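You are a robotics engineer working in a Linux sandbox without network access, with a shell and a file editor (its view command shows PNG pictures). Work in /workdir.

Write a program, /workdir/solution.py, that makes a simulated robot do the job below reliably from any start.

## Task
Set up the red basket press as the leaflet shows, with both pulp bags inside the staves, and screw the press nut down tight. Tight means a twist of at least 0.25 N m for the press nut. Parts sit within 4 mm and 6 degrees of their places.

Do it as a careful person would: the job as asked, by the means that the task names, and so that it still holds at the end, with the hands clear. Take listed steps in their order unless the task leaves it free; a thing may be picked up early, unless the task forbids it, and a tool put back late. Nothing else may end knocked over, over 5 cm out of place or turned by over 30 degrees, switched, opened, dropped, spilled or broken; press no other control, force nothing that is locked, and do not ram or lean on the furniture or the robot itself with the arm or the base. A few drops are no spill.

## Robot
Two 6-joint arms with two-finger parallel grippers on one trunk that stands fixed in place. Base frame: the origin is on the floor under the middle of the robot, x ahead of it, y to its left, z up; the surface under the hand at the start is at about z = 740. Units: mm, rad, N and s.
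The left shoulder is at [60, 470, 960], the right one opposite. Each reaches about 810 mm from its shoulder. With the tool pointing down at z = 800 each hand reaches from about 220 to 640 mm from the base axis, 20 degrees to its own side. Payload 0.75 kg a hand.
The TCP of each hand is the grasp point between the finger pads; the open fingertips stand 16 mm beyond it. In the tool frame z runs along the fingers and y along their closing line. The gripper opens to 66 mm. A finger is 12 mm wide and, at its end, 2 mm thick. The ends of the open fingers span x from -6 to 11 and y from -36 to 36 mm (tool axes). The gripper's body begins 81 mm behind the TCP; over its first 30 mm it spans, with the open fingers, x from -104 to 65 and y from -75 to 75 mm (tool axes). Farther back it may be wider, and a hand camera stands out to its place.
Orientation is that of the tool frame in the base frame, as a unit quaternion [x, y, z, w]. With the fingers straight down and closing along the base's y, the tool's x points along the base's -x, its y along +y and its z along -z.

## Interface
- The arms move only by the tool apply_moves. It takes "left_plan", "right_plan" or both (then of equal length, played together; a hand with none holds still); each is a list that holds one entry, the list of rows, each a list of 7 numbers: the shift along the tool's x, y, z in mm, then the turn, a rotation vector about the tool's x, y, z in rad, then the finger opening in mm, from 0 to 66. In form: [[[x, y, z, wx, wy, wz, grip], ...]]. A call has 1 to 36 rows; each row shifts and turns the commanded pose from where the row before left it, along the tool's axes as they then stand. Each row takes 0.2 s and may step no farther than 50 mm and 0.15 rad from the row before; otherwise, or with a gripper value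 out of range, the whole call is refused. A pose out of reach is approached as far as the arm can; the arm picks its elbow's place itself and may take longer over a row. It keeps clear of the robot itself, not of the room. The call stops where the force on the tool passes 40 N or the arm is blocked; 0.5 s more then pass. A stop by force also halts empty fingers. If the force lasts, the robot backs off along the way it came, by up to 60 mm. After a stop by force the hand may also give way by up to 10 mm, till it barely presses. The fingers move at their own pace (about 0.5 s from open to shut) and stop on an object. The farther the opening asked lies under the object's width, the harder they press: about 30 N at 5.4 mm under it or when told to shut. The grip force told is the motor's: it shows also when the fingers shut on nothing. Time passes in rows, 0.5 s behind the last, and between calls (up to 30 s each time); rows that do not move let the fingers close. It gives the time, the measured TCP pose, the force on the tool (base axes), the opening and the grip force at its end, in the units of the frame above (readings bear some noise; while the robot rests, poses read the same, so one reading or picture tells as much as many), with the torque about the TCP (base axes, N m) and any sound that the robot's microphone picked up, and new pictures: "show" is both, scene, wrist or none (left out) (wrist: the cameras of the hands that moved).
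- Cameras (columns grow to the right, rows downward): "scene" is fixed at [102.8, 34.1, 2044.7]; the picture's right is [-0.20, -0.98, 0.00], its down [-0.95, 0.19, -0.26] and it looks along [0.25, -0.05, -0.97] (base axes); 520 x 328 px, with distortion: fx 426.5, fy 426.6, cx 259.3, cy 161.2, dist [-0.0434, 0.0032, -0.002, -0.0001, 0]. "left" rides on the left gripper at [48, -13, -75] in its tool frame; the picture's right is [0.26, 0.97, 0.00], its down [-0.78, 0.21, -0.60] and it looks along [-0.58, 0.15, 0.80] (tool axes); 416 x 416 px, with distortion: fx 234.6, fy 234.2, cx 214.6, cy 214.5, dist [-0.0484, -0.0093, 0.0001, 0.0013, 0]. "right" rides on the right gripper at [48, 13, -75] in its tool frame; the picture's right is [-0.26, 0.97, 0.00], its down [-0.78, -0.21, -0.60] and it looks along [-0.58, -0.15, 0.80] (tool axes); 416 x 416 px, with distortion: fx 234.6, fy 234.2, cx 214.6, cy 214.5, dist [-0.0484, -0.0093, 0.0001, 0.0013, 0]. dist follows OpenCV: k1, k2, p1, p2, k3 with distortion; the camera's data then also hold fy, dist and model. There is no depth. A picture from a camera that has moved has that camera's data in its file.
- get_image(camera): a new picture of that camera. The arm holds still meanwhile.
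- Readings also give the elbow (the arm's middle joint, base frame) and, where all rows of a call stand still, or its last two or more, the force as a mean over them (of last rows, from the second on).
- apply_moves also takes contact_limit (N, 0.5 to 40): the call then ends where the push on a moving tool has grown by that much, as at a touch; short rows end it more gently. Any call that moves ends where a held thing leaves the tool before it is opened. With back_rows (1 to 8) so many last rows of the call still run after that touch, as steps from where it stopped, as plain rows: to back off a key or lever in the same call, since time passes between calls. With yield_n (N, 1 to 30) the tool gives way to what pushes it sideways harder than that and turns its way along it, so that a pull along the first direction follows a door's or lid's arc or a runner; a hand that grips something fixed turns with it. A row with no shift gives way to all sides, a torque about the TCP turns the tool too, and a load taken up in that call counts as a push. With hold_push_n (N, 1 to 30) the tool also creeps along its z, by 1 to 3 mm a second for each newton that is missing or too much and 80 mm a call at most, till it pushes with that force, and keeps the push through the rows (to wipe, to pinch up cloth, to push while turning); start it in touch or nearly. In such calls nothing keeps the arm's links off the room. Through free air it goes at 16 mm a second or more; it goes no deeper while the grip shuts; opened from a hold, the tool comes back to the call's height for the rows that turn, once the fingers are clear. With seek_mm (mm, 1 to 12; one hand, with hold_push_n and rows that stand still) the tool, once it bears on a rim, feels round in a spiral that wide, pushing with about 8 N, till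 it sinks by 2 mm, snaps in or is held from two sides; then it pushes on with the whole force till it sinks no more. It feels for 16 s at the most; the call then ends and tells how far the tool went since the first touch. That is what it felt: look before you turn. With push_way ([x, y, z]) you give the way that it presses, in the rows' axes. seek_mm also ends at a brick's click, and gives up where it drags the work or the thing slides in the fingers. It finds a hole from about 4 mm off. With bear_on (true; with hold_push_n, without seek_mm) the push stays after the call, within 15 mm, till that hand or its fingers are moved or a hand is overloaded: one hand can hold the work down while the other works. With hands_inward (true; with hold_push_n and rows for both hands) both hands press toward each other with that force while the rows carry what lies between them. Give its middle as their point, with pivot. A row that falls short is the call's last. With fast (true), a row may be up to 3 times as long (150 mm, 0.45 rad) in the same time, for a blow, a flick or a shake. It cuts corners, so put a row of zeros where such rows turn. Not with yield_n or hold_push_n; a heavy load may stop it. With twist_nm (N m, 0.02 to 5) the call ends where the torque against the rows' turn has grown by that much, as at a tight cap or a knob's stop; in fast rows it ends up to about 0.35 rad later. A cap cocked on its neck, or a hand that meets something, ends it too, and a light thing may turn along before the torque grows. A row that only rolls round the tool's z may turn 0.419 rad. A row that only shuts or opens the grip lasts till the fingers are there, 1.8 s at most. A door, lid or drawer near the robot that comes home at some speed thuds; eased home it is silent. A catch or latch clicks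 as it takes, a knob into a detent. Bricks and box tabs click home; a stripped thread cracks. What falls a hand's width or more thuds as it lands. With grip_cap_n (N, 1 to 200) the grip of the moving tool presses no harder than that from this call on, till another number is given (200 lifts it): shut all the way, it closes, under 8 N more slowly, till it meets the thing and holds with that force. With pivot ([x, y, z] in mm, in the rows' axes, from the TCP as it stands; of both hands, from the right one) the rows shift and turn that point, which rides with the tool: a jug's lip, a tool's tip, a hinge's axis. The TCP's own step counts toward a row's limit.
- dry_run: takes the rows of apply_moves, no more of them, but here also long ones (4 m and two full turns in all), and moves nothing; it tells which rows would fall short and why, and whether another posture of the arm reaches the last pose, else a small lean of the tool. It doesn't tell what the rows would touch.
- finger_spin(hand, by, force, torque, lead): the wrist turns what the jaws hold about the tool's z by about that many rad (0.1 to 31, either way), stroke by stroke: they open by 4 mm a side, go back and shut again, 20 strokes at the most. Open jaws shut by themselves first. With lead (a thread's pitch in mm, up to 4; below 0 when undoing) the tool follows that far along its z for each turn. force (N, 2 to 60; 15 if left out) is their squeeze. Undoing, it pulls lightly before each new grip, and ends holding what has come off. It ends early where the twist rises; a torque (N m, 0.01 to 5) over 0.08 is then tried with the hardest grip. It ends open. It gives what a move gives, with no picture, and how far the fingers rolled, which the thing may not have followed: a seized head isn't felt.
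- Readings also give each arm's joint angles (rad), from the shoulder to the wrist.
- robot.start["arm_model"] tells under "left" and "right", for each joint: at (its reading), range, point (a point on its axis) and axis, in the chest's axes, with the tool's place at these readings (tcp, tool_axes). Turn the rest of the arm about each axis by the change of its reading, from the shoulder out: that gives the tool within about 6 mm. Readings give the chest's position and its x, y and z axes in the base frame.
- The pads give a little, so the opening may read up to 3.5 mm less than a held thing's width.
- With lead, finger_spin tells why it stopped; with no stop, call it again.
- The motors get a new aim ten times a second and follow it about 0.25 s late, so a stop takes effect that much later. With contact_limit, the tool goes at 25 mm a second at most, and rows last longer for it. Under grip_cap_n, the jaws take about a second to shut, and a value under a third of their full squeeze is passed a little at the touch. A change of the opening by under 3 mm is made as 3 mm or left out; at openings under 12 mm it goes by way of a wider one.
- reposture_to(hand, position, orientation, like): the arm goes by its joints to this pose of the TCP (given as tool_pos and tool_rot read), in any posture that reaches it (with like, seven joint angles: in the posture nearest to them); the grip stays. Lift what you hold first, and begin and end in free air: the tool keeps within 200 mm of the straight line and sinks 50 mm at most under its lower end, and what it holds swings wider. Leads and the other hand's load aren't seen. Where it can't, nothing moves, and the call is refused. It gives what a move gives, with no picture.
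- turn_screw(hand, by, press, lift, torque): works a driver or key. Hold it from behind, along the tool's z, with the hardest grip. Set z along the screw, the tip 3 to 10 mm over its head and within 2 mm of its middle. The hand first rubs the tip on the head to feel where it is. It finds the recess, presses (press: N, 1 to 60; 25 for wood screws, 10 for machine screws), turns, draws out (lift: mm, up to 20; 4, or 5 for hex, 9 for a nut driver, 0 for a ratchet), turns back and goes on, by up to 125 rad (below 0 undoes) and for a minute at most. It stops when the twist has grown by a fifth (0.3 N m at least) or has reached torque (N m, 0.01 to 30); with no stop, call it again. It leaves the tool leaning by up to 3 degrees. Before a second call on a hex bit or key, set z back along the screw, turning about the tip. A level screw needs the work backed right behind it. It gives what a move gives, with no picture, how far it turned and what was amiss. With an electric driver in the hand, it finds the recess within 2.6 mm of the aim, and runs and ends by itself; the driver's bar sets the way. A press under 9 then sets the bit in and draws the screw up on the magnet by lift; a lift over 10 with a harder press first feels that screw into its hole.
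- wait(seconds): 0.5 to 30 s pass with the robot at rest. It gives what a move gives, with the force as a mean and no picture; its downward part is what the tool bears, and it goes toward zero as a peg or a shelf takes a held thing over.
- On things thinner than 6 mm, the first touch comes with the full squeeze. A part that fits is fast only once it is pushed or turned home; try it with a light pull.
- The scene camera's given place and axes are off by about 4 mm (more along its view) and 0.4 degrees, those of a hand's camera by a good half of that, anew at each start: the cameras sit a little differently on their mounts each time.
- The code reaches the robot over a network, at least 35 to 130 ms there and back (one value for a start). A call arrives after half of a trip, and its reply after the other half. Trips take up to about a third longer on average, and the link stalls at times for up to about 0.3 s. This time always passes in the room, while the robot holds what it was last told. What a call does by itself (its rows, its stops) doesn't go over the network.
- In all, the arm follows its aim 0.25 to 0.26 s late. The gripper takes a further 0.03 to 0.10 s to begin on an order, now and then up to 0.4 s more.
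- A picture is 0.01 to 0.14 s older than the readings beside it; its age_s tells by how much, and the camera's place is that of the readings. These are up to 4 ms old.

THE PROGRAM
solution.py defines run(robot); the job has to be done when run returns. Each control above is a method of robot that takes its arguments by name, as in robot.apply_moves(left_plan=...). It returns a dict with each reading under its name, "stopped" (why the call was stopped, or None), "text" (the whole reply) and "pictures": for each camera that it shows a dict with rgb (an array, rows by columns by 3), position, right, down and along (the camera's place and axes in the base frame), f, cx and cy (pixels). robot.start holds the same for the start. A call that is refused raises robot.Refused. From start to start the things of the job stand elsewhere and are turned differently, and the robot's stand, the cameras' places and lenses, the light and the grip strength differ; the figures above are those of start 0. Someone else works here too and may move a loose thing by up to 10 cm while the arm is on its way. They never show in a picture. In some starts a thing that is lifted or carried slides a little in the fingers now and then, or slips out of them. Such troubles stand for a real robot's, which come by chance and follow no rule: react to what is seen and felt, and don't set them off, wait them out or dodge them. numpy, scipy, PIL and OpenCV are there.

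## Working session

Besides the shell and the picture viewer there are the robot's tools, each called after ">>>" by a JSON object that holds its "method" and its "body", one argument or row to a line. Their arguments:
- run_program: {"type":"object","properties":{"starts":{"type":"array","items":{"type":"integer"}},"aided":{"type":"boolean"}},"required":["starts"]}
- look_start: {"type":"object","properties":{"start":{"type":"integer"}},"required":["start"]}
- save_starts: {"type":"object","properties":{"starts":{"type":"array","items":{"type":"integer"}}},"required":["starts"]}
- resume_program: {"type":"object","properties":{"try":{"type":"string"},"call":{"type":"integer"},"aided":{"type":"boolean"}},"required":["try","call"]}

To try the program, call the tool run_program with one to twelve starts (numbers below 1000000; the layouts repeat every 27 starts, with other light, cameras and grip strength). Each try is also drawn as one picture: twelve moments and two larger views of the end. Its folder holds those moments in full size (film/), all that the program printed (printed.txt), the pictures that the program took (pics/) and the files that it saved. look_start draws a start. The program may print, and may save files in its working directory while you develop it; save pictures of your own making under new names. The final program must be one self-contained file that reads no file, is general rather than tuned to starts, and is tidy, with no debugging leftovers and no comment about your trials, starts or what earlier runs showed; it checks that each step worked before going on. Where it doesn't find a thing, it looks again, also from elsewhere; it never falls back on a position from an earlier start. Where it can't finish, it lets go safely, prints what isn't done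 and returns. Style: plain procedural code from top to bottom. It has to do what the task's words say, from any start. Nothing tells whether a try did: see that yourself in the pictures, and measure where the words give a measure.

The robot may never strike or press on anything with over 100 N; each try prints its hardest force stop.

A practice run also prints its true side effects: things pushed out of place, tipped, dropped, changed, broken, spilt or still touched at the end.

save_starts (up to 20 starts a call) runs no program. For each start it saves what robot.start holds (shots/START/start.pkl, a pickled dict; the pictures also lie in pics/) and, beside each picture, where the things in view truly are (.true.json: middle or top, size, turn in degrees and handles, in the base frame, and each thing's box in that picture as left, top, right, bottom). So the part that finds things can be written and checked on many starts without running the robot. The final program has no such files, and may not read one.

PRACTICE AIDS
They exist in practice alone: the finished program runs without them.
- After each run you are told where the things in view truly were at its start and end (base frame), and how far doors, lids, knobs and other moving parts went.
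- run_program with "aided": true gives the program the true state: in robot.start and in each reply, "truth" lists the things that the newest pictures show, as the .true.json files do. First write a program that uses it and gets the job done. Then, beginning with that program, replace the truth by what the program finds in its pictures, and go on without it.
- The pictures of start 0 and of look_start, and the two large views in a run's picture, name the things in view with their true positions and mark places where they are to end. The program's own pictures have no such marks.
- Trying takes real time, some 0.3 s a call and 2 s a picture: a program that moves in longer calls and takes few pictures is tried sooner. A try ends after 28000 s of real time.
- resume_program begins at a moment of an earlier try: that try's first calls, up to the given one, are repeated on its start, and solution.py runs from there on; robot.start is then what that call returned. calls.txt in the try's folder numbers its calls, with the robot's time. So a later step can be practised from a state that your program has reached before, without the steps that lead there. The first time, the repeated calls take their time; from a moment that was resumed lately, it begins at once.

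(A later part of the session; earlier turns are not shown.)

```bash
cd /workdir && cat dev/src/5_* dev/src/6_*
```

```text
# ---------------------------------------------------------------- clearance

ROBOT_STAND = dict(solids=[slab(-500, 195, -700, 700, 0, 860)])
for entry in KINDS.values():
    entry['points'] = surface_points(entry['mesh']['quads'], max(10, entry['radius'] / 8))


def distance_to(kind, points):
    """The signed distance from points in a part's own frame to its solids."""
    nearest = np.full(len(points), np.inf)
    for low, high, inner, outer, lean in kind['solids']:
        p = apply(spin('y', -lean), points) if lean else points
        r = np.hypot(p[:, 0], p[:, 1])
        d = np.c_[np.maximum(low - p, p - high), np.maximum(r - outer, inner - r)]
        nearest = np.minimum(nearest, norm(np.maximum(d, 0), axis=1) + np.minimum(d.max(1), 0))
    return nearest


def clearance(points, but=(), reach=70.0):
    """The distance from each point to the table, the robot's stand or the nearest part, up to reach."""
    nearest = np.full(len(points), reach)
    if 'table' not in but:
        nearest = np.minimum(np.minimum(points[:, 2] - TABLE, reach), distance_to(ROBOT_STAND, points))
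    for name in parts(but):
        kind, T = kind_of(name), where(name)
        offset = points - apply(T, kind['middle'])
        near = np.flatnonzero(np.einsum('ij,ij->i', offset, offset) < (kind['radius'] + reach) ** 2)
        if len(near):
            nearest[near] = np.minimum(nearest[near], distance_to(kind, apply(inverse(T), points[near])))
    return nearest


def held_by(hand):
    return next(iter(children(hand)), None)


def true_joints(hand):
    return ARMS[hand]['q'] + ARMS[hand]['offset'] + ARMS[hand]['slack']


def joints_for(hand, T):
    """The joint readings at which the TCP truly has these poses."""
    return solve_joints(hand, T) - ARMS[hand]['offset'] - ARMS[hand]['slack']


def reachable(hand, T):
    return (joint_room(joints_for(hand, T)) > 0) & (solve_joints(hand, T)[..., 2] > LOWEST[2])


def arm_balls(hand, q):
    """Rough balls over the whole arm for these joint readings: centres and radii."""
    frames = link_poses(hand, q + ARMS[hand]['offset'])
    gap = ARMS[hand]['gap'] / 2
    tool = np.r_[HAND_BALLS, [CAMERA_BALL[hand]], [[6, s * (gap + y), z, r] for s in (1, -1) for y, z, r in
                                                  ((2, 8, 10), (6, -10, 14), (12, -32, 20), (16, -58, 26))]]
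    links = [(frames[1], np.array([[0, 0, z, 55.0] for z in (0, 100, 200)])),
             (frames[2], np.array([[0, 0, z, 48.0] for z in (0, 60, 120, 180, 240, 290)])), (frames[6], tool)]
    return np.concatenate([apply(F, b[:, :3]) for F, b in links], -2), np.concatenate([b[:, 3] for _, b in links])


def hand_room(hand, T, gap, but=()):
    """The clearance of the hand at each of these poses."""
    centres, radii = hand_balls(hand, gap)
    return (clearance(apply(T, centres).reshape(-1, 3), but).reshape(len(T), len(radii)) - radii).min(1)


def arm_room(hand, q, but=()):
    """The clearance of the arm and its load from the parts, the stand and the other arm."""
    load = held_by(hand)
    but = (*but, load)
    T = forward(hand, q + ARMS[hand]['offset'] + ARMS[hand]['slack'])
    centres, radii = arm_balls(hand, q)
    room = np.minimum(hand_room(hand, T, ARMS[hand]['gap'], but),
                      (clearance(centres[:, 3:9].reshape(-1, 3), but, 90).reshape(len(q), -1) - radii[3:9]).min(1))
    if load:
        points = apply(T @ THINGS[load]['T'], kind_of(load)['points'])
        room = np.minimum(room, clearance(points.reshape(-1, 3), but).reshape(len(q), -1).min(1))
        few = points[:, ::len(points[0]) // 16]
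        centres, radii = np.concatenate([centres, few], 1), np.r_[radii, np.full(few.shape[1], 8)]
    if OTHER[hand] not in but:
        others, sizes = arm_balls(OTHER[hand], ARMS[OTHER[hand]]['q'])
        room = np.minimum(room, (norm(centres[:, :, None] - others, axis=3) - radii[:, None] - sizes).min((1, 2)) - 8)
    return np.minimum(room, (centres[:, 9:, 2] - radii[9:]).min(1) - NOW['unknown up to'])


# ---------------------------------------------------------------- moving an arm

# Roughly how many mm a turn of each joint moves the hand.
LEVERS = np.array([600, 600, 450, 200, 250, 120])
RUN_UP = np.array([3, 6, 6, 6, 4, 8]) * 1e-3


def play(q):
    """How far each joint stops short of its aim, because of its friction."""
    reach = UPPER_ARM * np.sin(q[1] + CROOK) + FOREARM * np.sin(q[1] + q[2])
    return np.array([3.5, min(1.5 + 0.024 * reach, 13), 9, 2.5, 2.3, 5]) * 1e-3


def send(hand, aims, grip, **options):
    """Sends joint aims as rows and gives the reply."""
    arm = ARMS[hand]
    rows = []
    for aim in aims:
        step = to_twist(inverse(forward(hand, arm['aim'])) @ forward(hand, aim))
        pieces = int(max(norm(step[:3]) / 48, norm(step[3:]) / 0.145) * 1.02) + 1
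        poses = forward(hand, np.linspace(arm['aim'], aim, pieces + 1))
        rows += [[*map(float, to_twist(inverse(a) @ b)), float(np.clip(grip, 0, 66))] for a, b in zip(poses, poses[1:])]
        arm.update(aim=aim, grip=grip)
    for first in range(0, len(rows), 36):
        reply = NOW['robot'].apply_moves(**{hand + '_plan': [rows[first:first + 36]]}, **options)
        note_readings(reply)
        trace_move(hand, rows, options, reply)  #D
        if reply['stopped']:
            arm['aim'] = arm['q']
            break
    return reply


def move(hand, aims, grip=None, **options):
    stopped = send(hand, aims, ARMS[hand]['grip'] if grip is None else grip, **options)['stopped']
    require(options or not stopped, f'the {hand} arm was stopped ({stopped})')


def follow(hand, path, step=36.0, grip=None, **options):
    """Leads the arm through these joint readings, aiming past each by the play; the last step is eased."""
    arm = ARMS[hand]
    start = q = arm['q']
    arm['sense'] = None
    lag, aims = arm['aim'] - q, []
    for goal in path:
        change = goal - q
        lag = np.where(np.abs(change) > 5e-4, np.sign(change) * play(goal), np.clip(lag, -play(goal), play(goal)) - change)
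        poses = forward(hand, np.linspace(q, goal, 6))
        length = sum(max(norm(v[:3]), norm(v[3:]) * 300) for v in map(to_twist, inverse(poses[:-1]) @ poses[1:]))
        aims += list(np.linspace(q, goal, int(length / step) + 2)[1:] + lag)
        q = goal
    if length > 8:
        aims[-1:] = [aims[-1] - change * f * min(1, step / length) for f in (0.5, 0.2, 0)]
    move(hand, aims, grip, **options)
    dragged = (step <= 15) & ((arm['q'] - start) * change > 0) & (np.abs(arm['q'] - start) > 2e-3)
    arm['aim'] = arm['q'] + np.where(dragged, lag, np.clip(arm['aim'] - arm['q'], -play(q), play(q)))


def straight_way(hand, T, step):
    """Joint readings, about this far apart, that take the TCP in a straight line to T."""
    start = where(hand)
    v = to_twist(inverse(start) @ T)
    n = int(max(norm(v[:3]), norm(v[3:]) * 150) / step) + 1
    return joints_for(hand, np.array([start @ from_twist(v * t) for t in np.arange(1, n + 1) / n]))


def glide(hand, T, step=12.0):
    follow(hand, straight_way(hand, T, 15), step)


def miss_of(hand, T, point=PAD):
    return apply(T, point) - apply(where(hand), point)


def settle(hand, T, point=PAD, within=1.5, tries=3):
    """Puts a point of the tool frame where the pose T has it. The hand comes from just above, every joint from the
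    same side each time, so that the miss repeats and can be taken off the aim."""
    arm = ARMS[hand]
    path = joints_for(hand, shift(z=np.linspace(8, 0, 4)) @ T)
    lag = arm['aim'] - arm['q']
    if arm['sense'] is None:
        arm['sense'] = np.where(path[-1] >= path[-2], 1, -1)
        lag = arm['sense'] * play(path[-1])
    back = path[0] - arm['sense'] * (2 * play(path[0]) + np.maximum(RUN_UP - arm['sense'] * (path[-1] - path[0]), 0))
    for attempt in range(tries):
        move(hand, np.r_[[back, back], path, path[-1:]] + lag)
        log('   settle', hand, attempt, miss_of(hand, T, point))  #D
        if norm(miss_of(hand, T, point) * [1, 1, 0.4]) < within and norm(to_twist(inverse(T) @ where(hand))[3:]) < 0.02:
            break
        most = play(path[-1]) + 0.012
        lag = np.clip(lag + (1.0 if attempt == 0 else 0.7) * (path[-1] - arm['q']), -most, most)


def descend(hand, T, step=3.0):
    """Carries the descent on to T, the joints lagging as they do now."""
    path = straight_way(hand, T, step)
    move(hand, np.r_[path, path[-1:]] + ARMS[hand]['aim'] - ARMS[hand]['q'])


def stir(hand, point, radius, centre):
    """Circles a point of the tool frame round the upright through a centre, using only the joints that have little friction."""
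    J = jacobian(hand, true_joints(hand))
    J = where(hand)[:3, :3] @ (J[:3] + np.cross(J[3:].T, point).T)
    ease = np.array([0.3, 0, 0, 1, 1, 1])
    turns = (J * ease).T @ inverse((J * ease) @ J.T + 60 ** 2 * np.eye(3))
    back = np.clip(centre - apply(where(hand), point), -3, 3)[:2]
    move(hand, ARMS[hand]['aim'] + level(back + np.r_[np.tile(circle(radius, 6), (2, 1)), np.zeros((2, 2))], 0) @ turns.T)


def set_grip(hand, opening, **options):
    return send(hand, [ARMS[hand]['aim']] * 2, opening, **options)


def leg_cost(hand, a, b, ends, but):
    """The length of a straight leg in joint space, with a toll where it passes close; infinite if it touches.
    Near the ends of the route, given with their clearances, less room is asked for."""
    q = np.linspace(a, b, int(np.abs(b - a) @ LEVERS / 22) + 2)
    room = arm_room(hand, q, but)
    possible = np.min([clear + np.abs(q - end) @ LEVERS / 9 for end, clear in ends], 0)
    if (room < np.minimum(possible - 3, 10)).any():
        return np.inf
    return len(q) + 3 + np.maximum(np.minimum(possible, 28) - room, 0).sum()


def displaced(hand, q, back, side, up):
    """The postures with the hand moved so far toward its shoulder, sideways and up."""
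    away = apply(spin('z', q[:, 0]), np.c_[-back, side, up][:, None])[:, 0]
    return np.clip(solve_joints(hand, shift(*away.T) @ forward(hand, q)), LOWEST, HIGHEST)


def waypoints(hand, start, goal, count, but):
    """Clear postures over the two ends of a way or, given a count, at random above and beside it."""
    if count:
        between = start + (goal - start) * np.clip(RANDOM.uniform(-0.7, 1.7, (count, 1)), 0, 1)
        q = displaced(hand, between, *RANDOM.uniform([-0.3, -0.6, 0], [1, 0.6, 1], (count, 3)).T * RANDOM.uniform(60, 100 + count, count))
    else:
        q = displaced(hand, np.repeat([start, goal], 5, 0), *np.tile([[0, 0, 0, 50, 90], [0] * 5, [45, 90, 140, 90, 180]], 2))
    return q[arm_room(hand, q, but) > 15]


def plan_route(hand, goal, but=()):
    """Joint readings that lead clear of everything to the goal, by a roadmap whose legs are checked as needed."""
    nodes, checked, best = np.array([ARMS[hand]['q'], goal]), {}, (np.inf, None)
    ends = list(zip(nodes, arm_room(hand, nodes, but)))
    for count in (0, 40, 120, 250) if ends[1][1] > 0 else ():
        nodes = np.r_[nodes, waypoints(hand, *nodes[:2], count, but)]
        costs = np.abs(nodes[:, None] - nodes) @ LEVERS / 22 + 4
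        for _ in range(30 + count // 2):
            blocked = np.bincount([i for (i, j), cost in checked.items() if cost == np.inf], minlength=len(nodes))
            guessed = costs + np.add.outer(blocked, blocked) * (1 + count // 100)
            for leg, cost in checked.items():
                guessed[leg] = cost
            total, before = dijkstra(guessed, indices=0, return_predecessors=True)
            if total[1] >= 0.7 * best[0] - 10:
                break
            route = [1]
            while route[0]:
                route.insert(0, before[route[0]])
            for i, j in zip(route, route[1:]):
                if (i, j) not in checked:
                    checked[i, j] = checked[j, i] = leg_cost(hand, nodes[i], nodes[j], ends, but)
            best = min(best, (sum(checked[leg] for leg in zip(route, route[1:])), list(nodes[route[1:]])), key=lambda b: b[0])
        if best[0] < 120 + 30 * count + np.abs(goal - nodes[0]) @ LEVERS / 22:
            break
    return best[1]


def travel(hand, goal, but=(), grip=None):
    """Takes the arm by a clear route to these joint readings, parking the other arm if that is in the way."""
    route = plan_route(hand, goal, but)
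    if route is None and not parked(OTHER[hand]):
        park(OTHER[hand])
        route = plan_route(hand, goal, but)
    log('  travel', hand, route and len(route), goal)  #D
    require(route, f'the {hand} arm has no clear way')
    follow(hand, route, grip=grip)


def withdraw(hand):
    """Draws a hand that is close to something straight up or, if that is freer, back along its fingers."""
    distances, choices = np.arange(0, 131, 10.0), []
    for way in [shift(z=distances) @ where(hand)] + [where(hand) @ shift(z=-distances)] * (held_by(hand) is None):
        way = way[np.cumprod(reachable(hand, way) | (distances == 0)) > 0]
        room = arm_room(hand, joints_for(hand, way))
        last = np.argmax(room > 15) if room.max() > 15 else len(way) - 1
        choices.append((np.maximum(15 - room[:last + 1], 0).sum() + 100 * (room[last] < 15), last, way[last]))
    _, last, T = min(choices, key=lambda choice: choice[0])
    if last:
        glide(hand, T)


def parking(hand):
    side = 1 if hand == 'left' else -1
    return solve_joints(hand, shift(300, 500 * side, 1090) @ pointing(0.1 * side, 0.2))


def parked(hand):
    return np.abs(ARMS[hand]['q'] - parking(hand)).max() < 0.1


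def park(hand):
    route = None if parked(hand) else plan_route(hand, parking(hand))
    if route:
        follow(hand, route)


# ---------------------------------------------------------------- looking

def look(camera):
    """A new picture; the camera takes its bearings from the parts that stand firm."""
    view = view_of(camera, NOW['robot'].get_image(camera=camera)['pictures'][camera])
    firm = [name for name in ('base', 'rack') if name in parts()] + [name for name in ('hoop', 'plate') if name in children('base')]
    view['bearings'] = [name for name in firm if observe(view, name)]
    return dict(view, camera=where('camera ' + camera))


def in_plain_view(hand, T, points, scenery):
    """The share of these points that the hand's camera would see with the TCP at T."""
    camera, load = T @ THINGS['camera ' + hand]['T'], held_by(hand)
    quads = np.concatenate([scenery, apply(T, hand_quads(ARMS[hand]['gap']))]
                           + ([apply(T @ THINGS[load]['T'], kind_of(load)['mesh']['quads'])] if load else []))
    sight = points - camera[:3, 3]
    clear = cast(camera[:3, 3], unit(sight), quads, quads[:, 0])[0] > norm(sight, axis=1) - 6
    return (clear & in_picture(NOW['lens'][hand], pixels(NOW['lens'][hand], apply(inverse(camera), points)), 15)).mean()


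def viewpoints(hand, points, distance, wish, but, doubt):
    """Joints from which the hand's camera sees the points, the best first: near the wished (heading, tilt, roll) or
    else near by, and across the direction in which their place is most in doubt."""
    target, n = points.mean(0), 2500
    angles = RANDOM.uniform([-1.4, -0.35, -1.2], [1.4, 1.15, 1.2], (n, 3))
    ahead = np.arctan2(*(target - SHOULDER[hand])[1::-1])
    R = pointing(ahead + angles[:, 0], angles[:, 1]) @ spin('z', angles[:, 2])
    far = distance * RANDOM.uniform(0.85, 1.7, n)
    rays = unit(np.c_[RANDOM.uniform(-0.2, 0.2, n), RANDOM.uniform(-0.55, -0.1, n), np.ones(n)]) * far[:, None]
    T = shift(*(target - np.einsum('nij,nj->ni', R[:, :3, :3], apply(THINGS['camera ' + hand]['T'], rays))).T) @ R
    q = joints_for(hand, T)
    cost = 4 * (far / distance - 1) + (np.abs(q - ARMS[hand]['q']) @ [2, 1, 1, 0.5, 0.7, 0.3] if wish is None else 3 * norm(angles - wish, axis=1))
    if doubt is not None:
        sight = unit(target - (T @ THINGS['camera ' + hand]['T'])[:, :3, 3])
        left = inverse(inverse(doubt) + (np.eye(3) - sight[:, :, None] * sight[:, None]) / (far[:, None, None] / 500) ** 2)
        cost += 15 * np.sqrt(left[:, 0, 0] + left[:, 1, 1])
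    order = np.flatnonzero(reachable(hand, T))
    order, clear = order[np.argsort(cost[order])], []
    for chunk in np.split(order, range(200, len(order), 200)) if len(order) else ():
        clear += list(chunk[arm_room(hand, q[chunk]) > 26]) if len(clear) < 60 else []
    scenery, best = backdrop(dict(arms=arm_quads([OTHER[hand]])), (*but, held_by(hand)))[0], []
    for k in clear[:80]:
        if cost[k] < min(best, default=(np.inf,))[0] or len(best) < 3:
            best.append((cost[k] + 15 * (1 - in_plain_view(hand, T[k], points, scenery)), k))
    return [q[k] for _, k in sorted(best)[:3]]


def look_at(hand, points, distance, wish=None, but=(), doubt=None):
    """Brings the hand's camera to bear on the points and takes a picture; None if there is no way to such a place."""
    for q in viewpoints(hand, np.array(points, float), distance, wish, but, doubt):
        route = plan_route(hand, q)
        if route:
            follow(hand, route)
            return look(hand)
    return None


# ---------------------------------------------------------------- the survey

STAVES = [f'stave {k}' for k in range(12)]
BAGS = ['bag 0', 'bag 1']
LOOSE = ['hoop', 'plate', *BAGS, 'nut', 'washer', 'block']


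def patch(x, y, radius, z=TABLE + 20):
    return level(np.r_[circle(radius, 8), [[0, 0]]] + [x, y], z)


def by_nearness(point):
    return sorted(HANDS, key=lambda hand: norm(point[:2] - SHOULDER[hand][:2]))


def find(views, name, area=WORKSPACE, rests=None):
    """Searches the pictures for a part and, if it is there, believes it."""
    merit, T = search(views, name, np.clip(area, np.repeat(WORKSPACE[::2], 2), np.repeat(WORKSPACE[1::2], 2)), rests)
    log('  find', name, round(merit, 2), T if T is None else (T[:3, 3].round(), round(yaw_of(T) / DEG)))  #D
    if merit < {'nut': 0.12, 'washer': 0.12, 'bag': 0.22}.get(name.split()[0], 0.16) + 0.03 * (len(views) == 1):
        return False
    fresh = name not in THINGS
    put(name, 'table', T, table_spread(name, T, 12, 0.06))
    if name == 'rack' and fresh:
        for stave, slot in zip(STAVES, RACK_SLOTS):
            put(stave, 'rack', slot, spread([0.3, 0.3, 0.1, 0.003, 0.003, 0.01]))
    if name == 'washer':
        put('stand', 'table', T @ inverse(UPRIGHT[name]), table_spread('stand', T, 3, 0))
    return True


def inspect(name, doubt=0.0):
    """Looks at a part from close by, with one hand's camera and then with the other's, till it is seen where it should be."""
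    points = apply(where(name), kind_of(name)['points'][::len(kind_of(name)['points']) // 20])
    for hand in by_nearness(middle_of(name)):
        view = look_at(hand, points, 190, but=[name])
        if view and observe(view, name, doubt):
            return True
    return False


def close_views(area):
    """Pictures from the hands' cameras that together cover the area."""
    xs, ys = [np.linspace(a, b, 2 * int(np.ceil((b - a) / 280)) + 1)[1::2] for a, b in (area[:2], area[2:])]
    for y, x in zip(*combinations(ys, xs)):
        view = look_at(by_nearness(np.array([x, y]))[0], patch(x, y, 130), 350, (0, -0.1, 0), parts())
        if view:
            yield view, (x - 150, x + 150, y - 150, y + 150)


def locate(name, areas=(WORKSPACE,)):
    """Looks for a part, in one area after the other, from above and from the hands."""
    for area in areas:
        for hand in HANDS:
            park(hand)
        scene = look('scene')
        for view, part in close_views(area):
            if find([view, scene], name, part) or find([view], name, part):
                return
    raise Trouble(f'the {name} was not found')


def survey():
    """Finds the parts and calibrates both arms on the base."""
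    for hand in HANDS:
        park(hand)
    scene = look('scene')
    for name, area in (('leaflet', (550, 790, -400, 300)), ('base', WORKSPACE), ('rack', WORKSPACE)):
        if find([scene], name, area):
            observe(scene, name)
        else:
            locate(name, [area])
    for hand in HANDS:
        views = [look_at(hand, patch(*where('base')[:2, 3], 90, TABLE + 50), distance, wish, ['base'])
                 for distance, wish in ((380, (0, 0.2, 0)), (300, (0.7, 0.5, -0.8)), (260, (-0.7, 0.6, 0.8)))]
        require(any(view and 'base' in view['bearings'] for view in views), f'the {hand} camera does not see the base')
        park(hand)
    views = [look_at(hand, patch(x, y, 150), 400, (0, -0.1, 0), parts())
             for hand, x, y in (('right', 380, -130), ('right', 400, -400), ('right', 630, -380), ('left', 400, 150))]
    for hand in HANDS:
        park(hand)
    views = [view for view in [look('scene'), *views] if view]
    for name in [name for name in LOOSE if not find(views, name)]:
        locate(name)
    NOW['unknown up to'] = 0
```

```bash
cd /workdir && cat dev/src/9_* && cat dev/trace.py dev/lay.py dev/p1.py dev/st.py dev/ed.py
```

```text
# ---------------------------------------------------------------- the job

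SOCKETS = spin('z', np.arange(12) * PI / 6) @ shift(SOCKET_RADIUS, 0, FLOOR)


def socket_order():
    """An order in which the hand has room at every socket, found by taking the full ring apart in thought."""
    def cost(k):
        return min((place_costs(hand, f'stave in {k}', GRIPS['stave'], where('base') @ SOCKETS[k], SEATING['stave']['way'])[0]
                    + GRIPS['stave']['cost']).min() + HANDOVER_COST * far for far, hand in enumerate(by_nearness(middle_of('rack'))))
    for k in range(12):
        put(f'stave in {k}', 'base', SOCKETS[k], np.zeros((6, 6)))
    costs, order = {k: cost(k) for k in range(12)}, []
    while costs:
        k = min(costs, key=costs.get)
        log('  socket', k, costs[k])  #D
        del costs[k]
        forget(f'stave in {k}')
        order.insert(0, k)
        costs.update({j: cost(j) for j in ((k - 1) % 12, (k + 1) % 12) if j in costs})
    return order


def candidates(names):
    """The parts to choose from: one in hand, else one astray, else the rack's staves from its outer side on."""
    names = [name for name in names if name not in NOW['seated']]
    side = SHOULDER[by_nearness(middle_of('rack'))[0]][1]
    return ([name for name in names if holder(name)] or [name for name in names if THINGS[name]['parent'] != 'rack']
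            or sorted(names, key=lambda name: abs(where(name)[1, 3] - side) + 0.1 * where(name)[0, 3]))


def advance(names, seat):
    """Does the next thing that brings one of these parts to the seat. Tells whether it now sits there."""
    for name in [name for name in candidates(names) if sits(name, seat)]:
        NOW['seated'].append(name)
        return True
    way = SEATING[names[0].split()[0]]['way']
    plan = best_plan(candidates(names), where('base') @ seat, way)
    name = NOW['at work on'] = plan['name']
    brief(plan)  #D
    if not holder(name):
        pick(plan)
    elif 'take' in plan:
        hand_over(plan)
    elif 'spot' in plan:
        set_down(plan)
    else:
        before = THINGS[name]['T']
        NOW.update(job=(name, seat, plan['turn']))  #D
        carry(name, where('base') @ seat @ way[-1] @ plan['turn'])
        require(observe_held(look(holder(name)), name), f'the {name} is not in the hand as it was')
        if norm(to_twist(inverse(before) @ THINGS[name]['T'])[3:]) < 0.07:
            start_nut(seat, plan['turn']) if name == 'nut' else set_in(name, seat, plan['turn'])
    return False


def recover():
    """Frees the hands after a mishap and finds out where the part at work is now."""
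    name = NOW['at work on']
    last = middle_of(name)
    for hand in HANDS:
        if holder(name) == hand:
            set_grip(hand, 0)
            if ARMS[hand]['gap'] < ARMS[hand]['held width'] - 5:
                forget(name)
        if holder(name) != hand and ARMS[hand]['grip'] == 0:
            set_grip(hand, ARMS[hand]['gap'] + 14)
    for hand in sorted(HANDS, key=lambda hand: hand == holder(name)):
        withdraw(hand)
    if holder(name):
        return
    name = 'rack' if THINGS[name]['parent'] == 'rack' else name
    if name in parts() and inspect(name, spread([3, 3, 3, 0.05, 0.05, 0.1])):
        return
    forget(name)
    NOW['unknown up to'] = TABLE + 75
    locate(name, [(last[0] - 130, last[0] + 130, last[1] - 130, last[1] + 130), WORKSPACE])
    NOW['unknown up to'] = 0


def persist(step, *arguments):
    """Repeats a step till it tells that it is done, recovering from mishaps."""
    mishaps, NOW['aims'] = 0, cycle(AIMS)
    for _ in range(30):
        try:
            if step(*arguments) is not False:
                return
        except (Trouble, NOW['robot'].Refused) as trouble:
            mishaps += 1
            mishap(trouble)  #D
            require(mishaps < 7, str(trouble))
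            recover()
    raise Trouble('it took too many attempts')


def steps():
    """The steps of the leaflet: what each is called, and what does it."""
    for side, yaw in (('far', 0), ('near', PI)):
        yield f'the {side} pulp bag', advance, BAGS, spin('z', yaw) @ shift(z=FLOOR)
    for count, k in enumerate(socket_order()):
        yield f'stave {count + 1} of 12', advance, STAVES, SOCKETS[k]
    for name, z in (('hoop', 121), ('plate', 100), ('block', 150), ('washer', 174), ('nut', NUT_SEAT)):
        yield f'the {name}', advance, [name], shift(z=z)
    yield 'screwing the nut down tight', screw_down


def begin(robot):
    begin_beliefs(robot.start)
    NOW.update({'robot': robot, 'unknown up to': TABLE + 170, 'seated': [], 'at work on': 'base'})
    for arm in ARMS.values():
        arm.update(aim=arm['q'], grip=66.0, sense=None)


def stand_back():
    """Sets down whatever is still held and takes both hands clear."""
    for hand in HANDS:
        name = held_by(hand)
        with suppress(Trouble, NOW['robot'].Refused):
            withdraw(hand)
            plan = detour_plan(name, None, None) if name else NO_PLAN
            if plan is not NO_PLAN:
                set_down(plan)
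    for hand in HANDS:
        with suppress(Trouble, NOW['robot'].Refused):
            set_grip(hand, max(ARMS[hand]['grip'], ARMS[hand]['gap'] + 10))
            for name in children(hand):
                forget(name)
            withdraw(hand)
            park(hand)


def run(robot):
    begin(robot)
    label = 'finding the parts'
    try:
        survey()
        checkpoint('survey')  #D
        for label, *step in steps():
            log('STEP', label)  #D
            persist(*step)
            checkpoint('step')  #D
        print('The press is set up and its nut is tight.')
    except (Trouble, robot.Refused) as trouble:
        log('GAVE UP', trouble)  #D
        print(f'Not done: {label} and all that follows, because {trouble}.')
    stand_back()
import pickle, os, time, copy, gzip
np.set_printoptions(precision=2, suppress=True, linewidth=170)
TRACE = dict(file=None, calls=0, fits=[])
def log(*a):
    if TRACE['file']: print(*a, file=TRACE['file'], flush=True)
def trace_fit(view, name, fit):
    if fit is None: log('   fit', view['name'], name, None); return
    log('   fit', view['name'], name, 'n=%d sh=%.2f m=%.2f s=%.1f' % (fit['count'], fit['share'], fit['match'], fit['surprise']), fit['twist'] * [1, 1, 1, 57.3, 57.3, 57.3], 'sw %.2f' % TRACE['edges'][3][6], '' if convincing(fit) else 'NO')
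    TRACE['fits'].append((TRACE['calls'], view['name'], name, fit['uv'].astype(np.float32), convincing(fit)))
def trace_edges(samples, found, residual, x): TRACE['edges'] = (samples, found, residual, x)
def trace_search(view, name, T, fit, merit):
    TRACE.setdefault('search', []).append((view['name'], name, T, fit['match'], fit['count'], merit, fit['uv']))
def trace_move(hand, rows, options, reply):
    a = ARMS[hand]
    log('   move#%d' % TRACE['calls'], hand, len(rows), 'lag', ((a['aim'] - a['q']) * 1000).round(1), 'at', where(hand)[:3, 3].round(1), 'F', np.array(reply[hand + '_ft_force']), 'gap', reply[hand + '_finger_gap'], options or '', ('STOP ' + str(reply['stopped'])) if reply['stopped'] else '')
class Tap:
    def __init__(s, robot): s.robot = robot; s.start = robot.start; s.Refused = robot.Refused; s.log = []
    def __getattr__(s, name):
        def call(**k):
            r = getattr(s.robot, name)(**k); TRACE['calls'] += 1
            s.log.append((TRACE['calls'], name, k, {a: b for a, b in r.items() if a != 'pictures'}))
            if r.get('pictures'): checkpoint('pic', r); log('  picture #%d' % TRACE['calls'], list(r['pictures']))
            t = r.get('text', '')
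            if name != 'apply_moves' and name != 'get_image' or 'sound' in t or 'heard' in t: log('   text:', ' | '.join(l for l in t.splitlines() if not l.startswith(('left_', 'right_', 'chest', 't:'))))
            return r
        return call
def checkpoint(tag, reply=None):
    now = {k: v for k, v in NOW.items() if k not in ('robot', 'reply', 'cov', 'views', 'aims')}
    pics = {k: dict(p, rgb=None) for k, p in reply['pictures'].items()} if reply else None
    with gzip.open('ck/%s%04d.gz' % (tag, TRACE['calls']), 'wb', 1) as f: pickle.dump((THINGS, ARMS, now, NOW['cov'] if tag != 'pic' else NOW['cov'].astype(np.float32), pics, TRACE['calls']), f)
    if tag != 'pic': log('CHECKPOINT', tag, TRACE['calls'])
def restore(path):
    t, a, n, cov, pics, calls = pickle.load(gzip.open(path))
    THINGS.clear(); THINGS.update(t); ARMS.clear(); ARMS.update(a); NOW.update(n, cov=cov.astype(float)); TRACE['calls'] = calls
    return pics
def traced(robot, main):
    os.makedirs('ck', exist_ok=True); TRACE.update(file=open('log.txt', 'w'), calls=0, fits=[]); tap = Tap(robot); t0 = time.time(); c0 = time.process_time()
    try: main(tap)
    except Exception:
        import traceback; log(traceback.format_exc()); print(traceback.format_exc()[-600:])
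    finally:
        log('END calls', TRACE['calls'], 'real %.0f cpu %.0f' % (time.time() - t0, time.process_time() - c0)); checkpoint('end')
        pickle.dump((tap.log, TRACE['fits']), open('calls.pkl', 'wb'))
def resume(robot, path):
    restore('/workdir/runs/' + path); NOW.update(robot=robot); note_readings(robot.start)
    for a in ARMS.values(): a.setdefault('sense', None)
def brief(plan):
    t = lambda g: 't%d z%d w%d' % (round(np.arccos(-g['T'][2, 2]) / DEG * -np.sign(g['T'][2, 0] + 1e-9)), round(apply(g['T'], PAD)[2]), g['width'])
    log('PLAN', '#%d' % TRACE['calls'], plan['name'], plan['hand'], 'held' if holder(plan['name']) else 'pick', 'cost %.1f' % plan['cost'], t(plan), *(('-> hand-over', t(plan['take'])) if 'take' in plan else ()), *(('-> spot', plan['spot'][:2, 3].round()) if 'spot' in plan else ()))
def mishap(trouble):
    log('MISHAP', '#%d' % TRACE['calls'], trouble); checkpoint('mishap'); TRACE.setdefault('mishaps', []).append('#%d %s' % (TRACE['calls'], str(trouble)[:70]))
def state(tag):
    name, seat, turn = NOW['job']; v = to_twist(inverse(where('base') @ seat) @ where(name) @ inverse(turn))
    H = relative(name, 'base')[1]
    log('== ', tag, (v * [1, 1, 1, 57.3, 57.3, 57.3]).round(1), 'sd', np.sqrt(np.diag(H @ NOW['cov'] @ H.T)) * [1, 1, 1, 57.3, 57.3, 57.3])
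"""layouts from survey checkpoints"""
exec(open('/workdir/dev/dl.py').read())
def layout(s):
    for pat in ('runs/0[3-9]*_start%d/ck/survey*.gz'%s,'runs/030_start%d/ck/end*.gz'%s,'runs/032_start%d/ck/end*.gz'%s):
        f=sorted(glob.glob('/workdir/'+pat))
        if f: return f[-1]
if __name__=='__main__' and len(sys.argv)==1:
  for s in range(27):
    f=layout(s)
    if not f: print(s,'-'); continue
    restore(f); print('%2d'%s,' '.join('%s(%d,%d%s)'%(n[:2],*middle_of(n)[:2],',%d'%(yaw_of(where(n))/DEG) if n[:2] in('ba','bl','ra') and n!='base' else '') for n in ['base','leaflet','rack']+LOOSE if n in THINGS))
"""offline planning of the whole job on a survey checkpoint"""
exec(open('/workdir/dev/dl.py').read())
def offline(run):
    restore(glob.glob(run+'/ck/end*.gz')[0]); NOW.update({'unknown up to':0,'seated':[]}); out=[]
    t0=time.time()
    for label,step,*a in steps():
        if not a: 
            try:
                put('nut','base',shift(z=185),np.eye(6))
                h,g,y=turning_plan(GRIPS['nut'], variants('nut', True), [10, 15, -15, -45, -70, -95]) if step is screw_down else turning_plan(WRENCH_GRIPS, variants('nut'), [0, 0, -21, -21])
                out.append('%s%d'%(h[0],np.arccos(-g[2,2])/DEG))
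            except Trouble as e: out.append('TURN!')
            continue
        names,seat=a; k=names[0].split()[0]
        if names[0] not in THINGS: out.append(k+'?'); continue
        try: p=best_plan(candidates(names),where('base')@seat,SEATING[k]['way'])
        except Trouble: out.append(k+':NONE'); p=dict(name=candidates(names)[0])
        else: out.append(('' if k=='stave' else k+':')+p['hand'][0]+('H' if 'take' in p else 'T' if 'spot' in p else '')+'%.0f'%p['cost'])
        put(p['name'],'base',seat,np.eye(6)); NOW['seated'].append(p['name'])
    print(run.split('/')[-1],' '.join(out),'%.0fs'%(time.time()-t0),flush=True)
for r in sys.argv[1:]: offline('/workdir/runs/'+r)
"""st.py RUN : one line per start: aims per step (letters: hand; H hand-over, T table; ! mishap)"""
import sys,glob,re
for d in sorted(glob.glob('/workdir/runs/%s*'%sys.argv[1]),key=lambda d:int(d.split('start')[-1])):
    L=open(d+'/log.txt').read(); out=[]
    for b in L.split('\nSTEP ')[1:]:
        lab=b.split('\n')[0]; hands=re.findall(r'PLAN \S+ .*?(left|right) held',b)
        k='' if 'stave' in lab else lab.split()[-1][:2]+':'
        if 'screwing' in lab: out.append('screw:%d'%b.count('STROKE')+'!'*b.count('MISHAP')); continue
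        if 'tightening' in lab: out.append('wrench:%d'%b.count('WRENCH')+'!'*b.count('MISHAP')); continue
        out.append(k+(hands[-1][0] if hands else '')+'H'*len(re.findall(r'held.*hand-over',b))+'T'*len(re.findall(r'held.*spot',b))+str(len(re.findall(r'== +poised',b)))+'!'*b.count('MISHAP'))
    print(d.split('start')[-1].rjust(3),' '.join(out),'|',*re.findall(r'GAVE UP (.{0,50})',L),'CRASH'*('Traceback' in L))
import re
def sub(f,a,b):
    import glob
    p=glob.glob('/workdir/dev/src/%s*'%f)[0]; s=open(p).read(); assert s.count(a)==1,(f,a,s.count(a)); open(p,'w').write(s.replace(a,b))
def redef(f,name,new):
    """replaces a whole top-level function"""
    import glob
    p=glob.glob('/workdir/dev/src/%s*'%f)[0]; s=open(p).read()
    m=re.search(r'^def %s\(.*?(?=^\S|\Z)'%name,s[:],re.S|re.M); i=m.start(); j=re.search(r'\n\n\n(?=\S)|\n*\Z',s[i:]).start()+i
    open(p,'w').write(s[:i]+new.strip('\n')+s[j:] if new.strip() else s[:i]+s[j:].lstrip('\n'))
```

```bash
cd /workdir && cat dev/src/3_* 
```

```text
# ---------------------------------------------------------------- what is believed, and how firmly

# A thing (or camera) has a pose in its parent's frame and six places in the covariance. An arm has twelve:
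# the fixed offsets of its joint readings, and a slack that changes as it moves.
THINGS, ARMS, NOW = {}, {}, {}
JOINT_OFFSETS = np.array([1.2, 0.7, 0.7, 3.5, 2, 3.5]) * DEG
JOINT_SLACK = np.array([1, 1, 1.5, 3, 3, 3]) * 1e-3
SWELL = 0.32


def frame(name):
    """The pose of a hand, camera or thing, and how its twist depends on the filter's errors."""
    J = np.zeros((6, len(NOW['cov'])))
    if name == 'table':
        return np.eye(4), J
    if name in ARMS:
        arm = ARMS[name]
        q = arm['q'] + arm['offset'] + arm['slack']
        J[:, arm['at']] = np.tile(jacobian(name, q), 2)
        return forward(name, q), J
    thing = THINGS[name]
    T, J = frame(thing['parent'])
    J = adjoint(inverse(thing['T'])) @ J
    J[:, thing['at']] += np.eye(6)
    return T @ thing['T'], J


def where(name):
    if name == 'table':
        return np.eye(4)
    if name in ARMS:
        return forward(name, ARMS[name]['q'] + ARMS[name]['offset'] + ARMS[name]['slack'])
    return where(THINGS[name]['parent']) @ THINGS[name]['T']


def new_places(sd):
    n = len(NOW['cov'])
    NOW['cov'] = np.pad(NOW['cov'], (0, len(sd)))
    NOW['cov'][n:, n:] = np.diag(np.square(sd))
    return slice(n, n + len(sd))


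def spread(sd, about=np.eye(4)):
    """The covariance of a thing's twist, from deviations along the axes of a frame on it."""
    A = adjoint(about) * sd
    return A @ A.T


def put(name, parent, T, cov):
    """Believes afresh that the thing has this pose in its parent's frame."""
    if name not in THINGS:
        THINGS[name] = dict(kind=name.split()[0], at=new_places(np.zeros(6)))
    at = THINGS[name]['at']
    THINGS[name].update(parent=parent, T=T, lost=False)
    NOW['cov'][at, :] = NOW['cov'][:, at] = 0
    NOW['cov'][at, at] = cov


def forget(name):
    THINGS[name]['lost'] = True


def loosen(name, cov):
    at = THINGS[name]['at']
    NOW['cov'][at, at] += cov


def relabel(name, turn):
    """Takes another frame for a part, in which it looks the same."""
    at, A = THINGS[name]['at'], adjoint(inverse(turn))
    THINGS[name]['T'] = THINGS[name]['T'] @ turn
    NOW['cov'][at, :] = A @ NOW['cov'][at, :]
    NOW['cov'][:, at] = NOW['cov'][:, at] @ A.T


def relative(name, to):
    """The pose of a thing in another frame, and how it depends on the filter's errors."""
    (T, J), (To, Jo) = frame(name), frame(to)
    T = inverse(To) @ T
    return T, J - adjoint(inverse(T)) @ Jo


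def correct(H, information, pull, noise):
    """The Kalman step for evidence on the twist H x, given as information and gradient."""
    PH = NOW['cov'] @ H.T
    gain = inverse(np.eye(6) + information @ (H @ PH + noise))
    x = PH @ gain @ pull
    cov = NOW['cov'] - PH @ gain @ information @ PH.T
    NOW['cov'] = (cov + cov.T) / 2
    for arm in ARMS.values():
        arm['offset'] = arm['offset'] + x[arm['at']][:6]
        arm['slack'] = arm['slack'] + x[arm['at']][6:]
    for thing in THINGS.values():
        thing['T'] = thing['T'] @ from_twist(x[thing['at']])


def note_readings(reply):
    """Takes in the readings of a reply; the slack is forgotten as far as the arm has moved."""
    NOW['reply'] = reply
    for hand, arm in ARMS.items():
        q = solve_joints(hand, pose(Rotation.from_quat(reply[hand + '_tool_rot']).as_matrix(), reply[hand + '_tool_pos']))
        kept = np.exp(-np.abs(q - arm['q']).max() / 0.6)
        at = slice(arm['at'].start + 6, arm['at'].stop)
        NOW['cov'][at, :] *= kept
        NOW['cov'][:, at] *= kept
        NOW['cov'][at, at] += np.diag(JOINT_SLACK ** 2 * (1 - kept ** 2))
        arm.update(q=q, slack=arm['slack'] * kept, gap=reply[hand + '_finger_gap'])


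def camera_pose(picture):
    u, _, v = np.linalg.svd(np.array([picture['right'], picture['down'], picture['along']]).T)
    return pose(u @ v, picture['position'])


def begin_beliefs(start):
    THINGS.clear()
    NOW.update(cov=np.zeros((0, 0)), lens={})
    for hand in HANDS:
        ARMS[hand] = dict(at=new_places(np.r_[JOINT_OFFSETS, JOINT_SLACK]), q=np.zeros(6), offset=np.zeros(6), slack=np.zeros(6))
    note_readings(start)
    for name, picture in start['pictures'].items():
        parent = name if name in HANDS else 'table'
        sd = [2.5, 2.5, 4.5, 0.005, 0.005, 0.005] if name in HANDS else [4, 4, 9, 0.008, 0.008, 0.008]
        put('camera ' + name, parent, inverse(where(parent)) @ camera_pose(picture), spread(sd))
        NOW['lens'][name] = dict(picture, rgb=None, size=picture['rgb'].shape[1::-1])


def parts(but=()):
    return [name for name, thing in THINGS.items() if thing['kind'] in KINDS and not thing['lost'] and name not in but]


def kind_of(name):
    return KINDS[name.split()[0]]


def children(name):
    return [child for child in parts() if THINGS[child]['parent'] == name]


def middle_of(name):
    return apply(where(name), kind_of(name)['middle'])


# ---------------------------------------------------------------- pictures and what they should show

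def view_of(name, picture):
    """A picture with the camera's pose and the arms as they stand now."""
    rgb = picture['rgb'].astype(np.float32)
    return dict(picture, name=name, rgb=rgb, size=rgb.shape[1::-1], camera=where('camera ' + name), arms=arm_quads(),
                linear=cv2.GaussianBlur(((rgb + 8) / 263) ** 2.2, (0, 0), 0.5))


def pixels(lens, X):
    """Where points in the camera's frame show in its picture."""
    k1, k2, p1, p2, k3 = lens['dist']
    x, y = X[..., 0] / np.maximum(X[..., 2], 1), X[..., 1] / np.maximum(X[..., 2], 1)
    r2 = np.minimum(x * x + y * y, 2.2)
    g = 1 + r2 * (k1 + r2 * (k2 + r2 * k3))
    return np.stack([lens['f'] * (x * g + 2 * p1 * x * y + p2 * (r2 + 2 * x * x)) + lens['cx'],
                     lens['fy'] * (y * g + p1 * (r2 + 2 * y * y) + 2 * p2 * x * y) + lens['cy']], -1)


def in_picture(lens, uv, border=3):
    return (uv > border).all(-1) & (uv < np.array(lens['size']) - 1 - border).all(-1)


def arm_quads(hands=HANDS):
    quads = []
    for hand in hands:
        arm = ARMS[hand]
        frames = link_poses(hand, arm['q'] + arm['offset'])
        quads += [apply(where(hand), hand_quads(arm['gap'])), apply(frames[0], box(-50, 50, -55, 55, -130, 30)),
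                  apply(frames[1], box(-25, 60, -45, 45, -20, 325)), apply(frames[2], box(-30, 30, -45, 45, -25, 310))]
    return np.concatenate(quads)


def backdrop(view, but=()):
    """Faces and colours of the arms and of all known parts."""
    shapes = [(apply(where(name), kind_of(name)['mesh']['quads']), kind_of(name)['mesh']['colour']) for name in parts(but)]
    return [np.concatenate(a) for a in zip((view['arms'], np.tile(BLACK, (len(view['arms']), 1))), *shapes)]


def cast(eye, rays, quads, colours):
    """The distance and the colour that each ray meets."""
    V = quads - eye
    N = normals(quads)
    offset = (N * V[:, 0]).sum(1)
    axis = unit(rays.mean(0))
    centre = V.mean(1)
    width = np.arcsin(np.minimum(norm(V - centre[:, None], axis=2).max(1) / norm(centre, axis=1), 1))
    near = np.arccos(np.clip(unit(centre) @ axis, -1, 1)) < np.arccos(min((rays @ axis).min(), 1)) + width * (1 + (width > 1.5))
    facing = np.flatnonzero((offset < 0) & near)
    distance = np.where(rays[:, 2] < -1e-3, (TABLE - eye[2]) / np.minimum(rays[:, 2], -1e-3), 5e3)
    face = np.full(len(rays), -1)
    walls, r = np.cross(np.roll(V[facing], -1, 1), V[facing]).astype(np.float32), rays.astype(np.float32)
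    i, j = np.nonzero((r @ walls[:, 0].T >= 0) & (r @ walls[:, 2].T >= 0))
    hit = ((r[i] * walls[j, 1]).sum(1) >= 0) & ((r[i] * walls[j, 3]).sum(1) >= 0)
    i, j = i[hit], facing[j[hit]]
    far = offset[j] / np.minimum((rays[i] * N[j]).sum(1), -1e-9)
    order = np.argsort(-far)
    order = order[far[order] < distance[i[order]]]
    distance[i[order]], face[i[order]] = far[order], j[order]
    return distance, np.where(face[:, None] < 0, WOOD, colours[face])


def edge_samples(lens, shape, T, others, most=500, border=3):
    """Points on the edges of a mesh that the camera should see, with the step of colour across each."""
    eye = lens['camera'][:3, 3]
    local_eye = apply(inverse(T), eye)
    a, b = shape['ends'][:, 0], shape['ends'][:, 1]
    front = ((local_eye - a)[:, None] * shape['sides']).sum(2) > 0
    sight = (a + b) / 2 - local_eye
    length = norm(np.cross(b - a, unit(sight)), axis=1) / norm(sight, axis=1) * lens['f']
    length *= np.where(shape['sharp'], front.any(1), front[:, 0] != front[:, 1])
    count = np.diff(np.r_[0, np.floor(np.cumsum(length) / max(2.5, length.sum() / most) + 0.5)]).astype(int)
    e = np.repeat(np.arange(len(a)), count)
    t = (np.arange(len(e)) - np.repeat(np.cumsum(count) - count, count) + 0.5) / count[e]
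    points = a[e] + (b - a)[e] * t[:, None]
    seen = inverse(lens['camera']) @ T
    uv = pixels(lens, apply(seen, points))
    ok = in_picture(lens, uv, border) & (apply(seen, points)[:, 2] > 10)
    if ok.sum() < 6:
        return None
    e, points, uv = e[ok], points[ok], uv[ok]
    along = unit(b - a)[e]
    across = unit(pixels(lens, apply(seen, points + 0.2 * along)) - uv)[:, ::-1] * [-1, 1]
    side = unit(np.cross(points - local_eye, along))
    side *= np.sign(((pixels(lens, apply(seen, points + 0.2 * side)) - uv) * across).sum(1))[:, None]
    rays = np.concatenate([unit(points - local_eye) + side * k / lens['f'] for k in (-0.15, 0.15, -1.3, 1.3)]) @ T[:3, :3].T
    met, colour = cast(eye, unit(rays), np.r_[others[0], apply(T, shape['quads'])], np.r_[others[1], shape['colour']])
    met, colour = met.reshape(4, -1), np.log(colour.reshape(4, -1, 3) + 20)
    step = colour[3] - colour[2]
    ok = ((met[:2].max(0) > norm(points - local_eye, axis=1) * 0.996 - 2.5) & (norm(step, axis=1) > 0.12)
          & (norm(colour[1] - colour[0] - step, axis=1) < 0.4))
    if ok.sum() < 6:
        return None
    points, uv = points[ok], uv[ok]
    moves = np.r_[np.eye(3)[:, None] + 0 * points, np.cross(np.eye(3)[:, None], points)]
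    motion = np.moveaxis(pixels(lens, apply(seen, points + 1e-4 * moves)) - uv, 0, 2) / 1e-4
    swell = (pixels(lens, apply(seen, points + 0.1 * unit(shape['sides'][e[ok]].sum(1)))) - uv) / 0.1
    return dict(points=points, uv=uv, across=across[ok], step=unit(step[ok]), trust=shape['trust'][e[ok]], motion=motion,
                swell=swell, share=ok.sum() / count.sum())


def edge_peaks(view, samples, reach):
    """Offsets and strengths of the strongest edges across each sample."""
    offsets = np.arange(-reach - 0.5, reach + 0.51, 0.5)
    across = samples['across']
    profile = 0
    for k in (-1, 0, 1):
        at = ((samples['uv'] + k * across[:, ::-1] * [1, -1])[:, None] + offsets[:, None] * across[:, None]).astype(np.float32)
        profile = profile + cv2.remap(view['linear'], at[..., 0], at[..., 1], cv2.INTER_CUBIC, borderMode=cv2.BORDER_REPLICATE) / 3
    mean = profile.mean(1, keepdims=True) + 0.02
    slope = (profile[:, 2:] - profile[:, :-2]) / mean / 2.2
    hue = slope - slope.mean(2, keepdims=True)
    strength = np.maximum((slope * samples['step'][:, None]).sum(2), norm(0.3 * slope + 1.3 * hue, axis=2))
    gain = (mean / (cv2.blur(profile, (9, 1))[:, 2:-2] + 0.02)).mean(2)
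    a, b, c = strength[:, :-2], strength[:, 1:-1], strength[:, 2:]
    height = np.where((b >= a) & (b > c), b, 0) * gain
    best = np.arange(len(b))[:, None], np.argsort(-height, 1)[:, :4]
    return offsets[2:-2][best[1]] + 0.25 * (a - c)[best] / np.minimum((a - 2 * b + c)[best], -1e-9) * (height[best] > 0), height[best]


def gradients(view, blur):
    """The relative change of each colour along the columns and rows, with a blank border of 80 px."""
    if blur not in view:
        soft = cv2.GaussianBlur(view['rgb'], (0, 0), blur)
        g = np.stack(np.gradient(soft, axis=(1, 0)), 2) / (cv2.GaussianBlur(soft, (0, 0), 2) + 20)[:, :, None]
        view[blur] = np.pad(g.reshape(g.shape[:2] + (6,)) * np.float32(blur / 0.12), ((80, 80), (80, 80), (0, 0)))
    return view[blur]


def edge_filters(samples, keep):
    return (samples['across'][keep][:, :, None] * samples['step'][keep][:, None]).reshape(-1, 6).astype(np.float32)


def coarse_twist(view, samples, cov):
    """The likeliest twist within the prior, by drawing ever closer round the best draws."""
    keep = slice(None, None, len(samples['uv']) // 150 + 1)
    motion, filters, trust = samples['motion'][keep], edge_filters(samples, keep), samples['trust'][keep]
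    values, vectors = np.linalg.eigh(cov)
    root = vectors * np.sqrt(np.maximum(values, 0))
    motion = (motion @ root).astype(np.float32)
    reach = np.sqrt((motion ** 2).sum((1, 2)).mean())
    draws = RANDOM.normal(size=(int(np.clip(150 * reach, 300, 4000)), 6)) * 1.3
    width = min(reach / 3, 4.0)
    while True:
        G = gradients(view, 2.0 if width > 2 else 1.2)
        at = np.rint(samples['uv'][keep][..., None] + motion @ draws.T.astype(np.float32) + 80).astype(int)
        response = G[np.clip(at[:, 1], 0, G.shape[0] - 1), np.clip(at[:, 0], 0, G.shape[1] - 1)] @ filters[:, :, None]
        score = trust @ np.tanh(np.maximum(response[..., 0], 0)) / trust.sum() - 0.004 * (draws ** 2).sum(1)
        best = draws[np.argsort(-score)[:12]]
        if width < 0.7:
            return root @ best[0]
        flat = motion.reshape(-1, 6)
        steps = np.linalg.cholesky(inverse(flat.T @ flat / len(motion) / (0.6 * width) ** 2 + 2 * np.eye(6)))
        draws = np.r_[best, np.repeat(best, 40, 0) + RANDOM.normal(size=(480, 6)) @ steps.T]
        width *= 0.65


def fit_edges(view, shape, T, cov, others):
    """Fits a mesh to the picture near the pose T. Gives the twist, the evidence and the match (0 to 1).
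    A seventh unknown lets the mesh swell, so that its apparent thickness says little about its distance."""
    samples = edge_samples(view, shape, T, others)
    if samples is None:
        return None
    x = np.zeros(7)
    if np.einsum('nij,jk,nik->n', samples['motion'], cov, samples['motion']).mean() > 1.5 ** 2:
        x[:6] = coarse_twist(view, samples, cov)
    cov = block_diag(cov, SWELL ** 2)
    for reach, widths in ((5, (2, 1.5, 1.2, 1)), (3, (1, 0.8, 0.7, 0.7))):
        samples = edge_samples(view, shape, T @ from_twist(x[:6]), others, 900)
        if samples is None:
            return None
        offsets, heights = edge_peaks(view, samples, reach)
        J = np.einsum('ni,nij->nj', samples['across'], np.dstack([samples['motion'], samples['swell']]))
        offsets = offsets + (J[:, :6] @ x[:6])[:, None]
        merit = heights ** 2 / (heights ** 2 + 0.12 ** 2) * np.sqrt(heights / (heights.max(1, keepdims=True) + 1e-9))
        for width in widths:
            like = merit * np.exp(-0.5 * ((offsets - (J @ x)[:, None]) / width) ** 2)
            total = like.sum(1)
            found = total / (total + 0.15)
            weight = found * samples['trust'] / width ** 2 / 3
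            information, pull = J.T @ (J * weight[:, None]), J.T @ (weight * (like * offsets).sum(1) / (total + 1e-12))
            scaled = np.linalg.solve(np.eye(7) + information @ cov, pull)
            x = cov @ scaled
    shared = information[:6, 6] / (information[6, 6] + SWELL ** -2)
    trace_edges(samples, found, (like * offsets).sum(1) / (total + 1e-12) - J @ x, x)  #D
    return dict(twist=x[:6], information=information[:6, :6] - np.outer(shared, information[6, :6]), pull=pull[:6] - shared * pull[6],
                match=np.average(found, weights=samples['trust']), surprise=x @ scaled, count=len(found),
                share=samples['share'], uv=samples['uv'])


def shape_of(name):
    """The mesh to look for, and the parts in it: the rack is seen together with its staves."""
    if name != 'rack':
        return kind_of(name)['mesh'], [name]
    staves = [THINGS[s]['T'] for s in children(name)] if name in THINGS else RACK_SLOTS
    return merged([(KINDS['rack']['mesh'], np.eye(4))] + [(KINDS['stave']['mesh'], T) for T in staves]), [name] + children(name)


def measure(view, name, doubt=0.0):
    """Fits a known part in a picture, allowing it this much further covariance, and changes no belief."""
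    camera = 'camera ' + view['name']
    H = relative(name, camera)[1]
    shape, members = shape_of(name)
    noise = spread([0.1, 0.1, 0.1, 0.001, 0.001, 0.001])
    view.update(camera=where(camera), arms=arm_quads())
    fit = fit_edges(view, shape, where(name), H @ NOW['cov'] @ H.T + noise + doubt, backdrop(view, members))
    if fit is not None:
        fit.update(name=name, H=H, doubt=doubt, noise=noise + np.diag((0.04 * fit['twist']) ** 2))
    trace_fit(view, name, fit)  #D
    return fit


def convincing(fit):
    if fit is None:
        return False
    least = 0.52 if fit['name'].split()[0] in ('stave', 'base', 'rack') or THINGS[fit['name']]['parent'] == 'base' else 0.56
    return fit['count'] >= 20 and fit['match'] > least + 0.1 * (fit['count'] < 40) and fit['surprise'] < 30


def accept(fit):
    loosen(fit['name'], fit['doubt'])
    correct(fit['H'], fit['information'], fit['pull'], fit['noise'])


def observe(view, name, doubt=0.0):
    """Updates the beliefs from the part's edges, if they are where they should be."""
    fit = measure(view, name, doubt)
    if convincing(fit):
        accept(fit)
    return convincing(fit)
```

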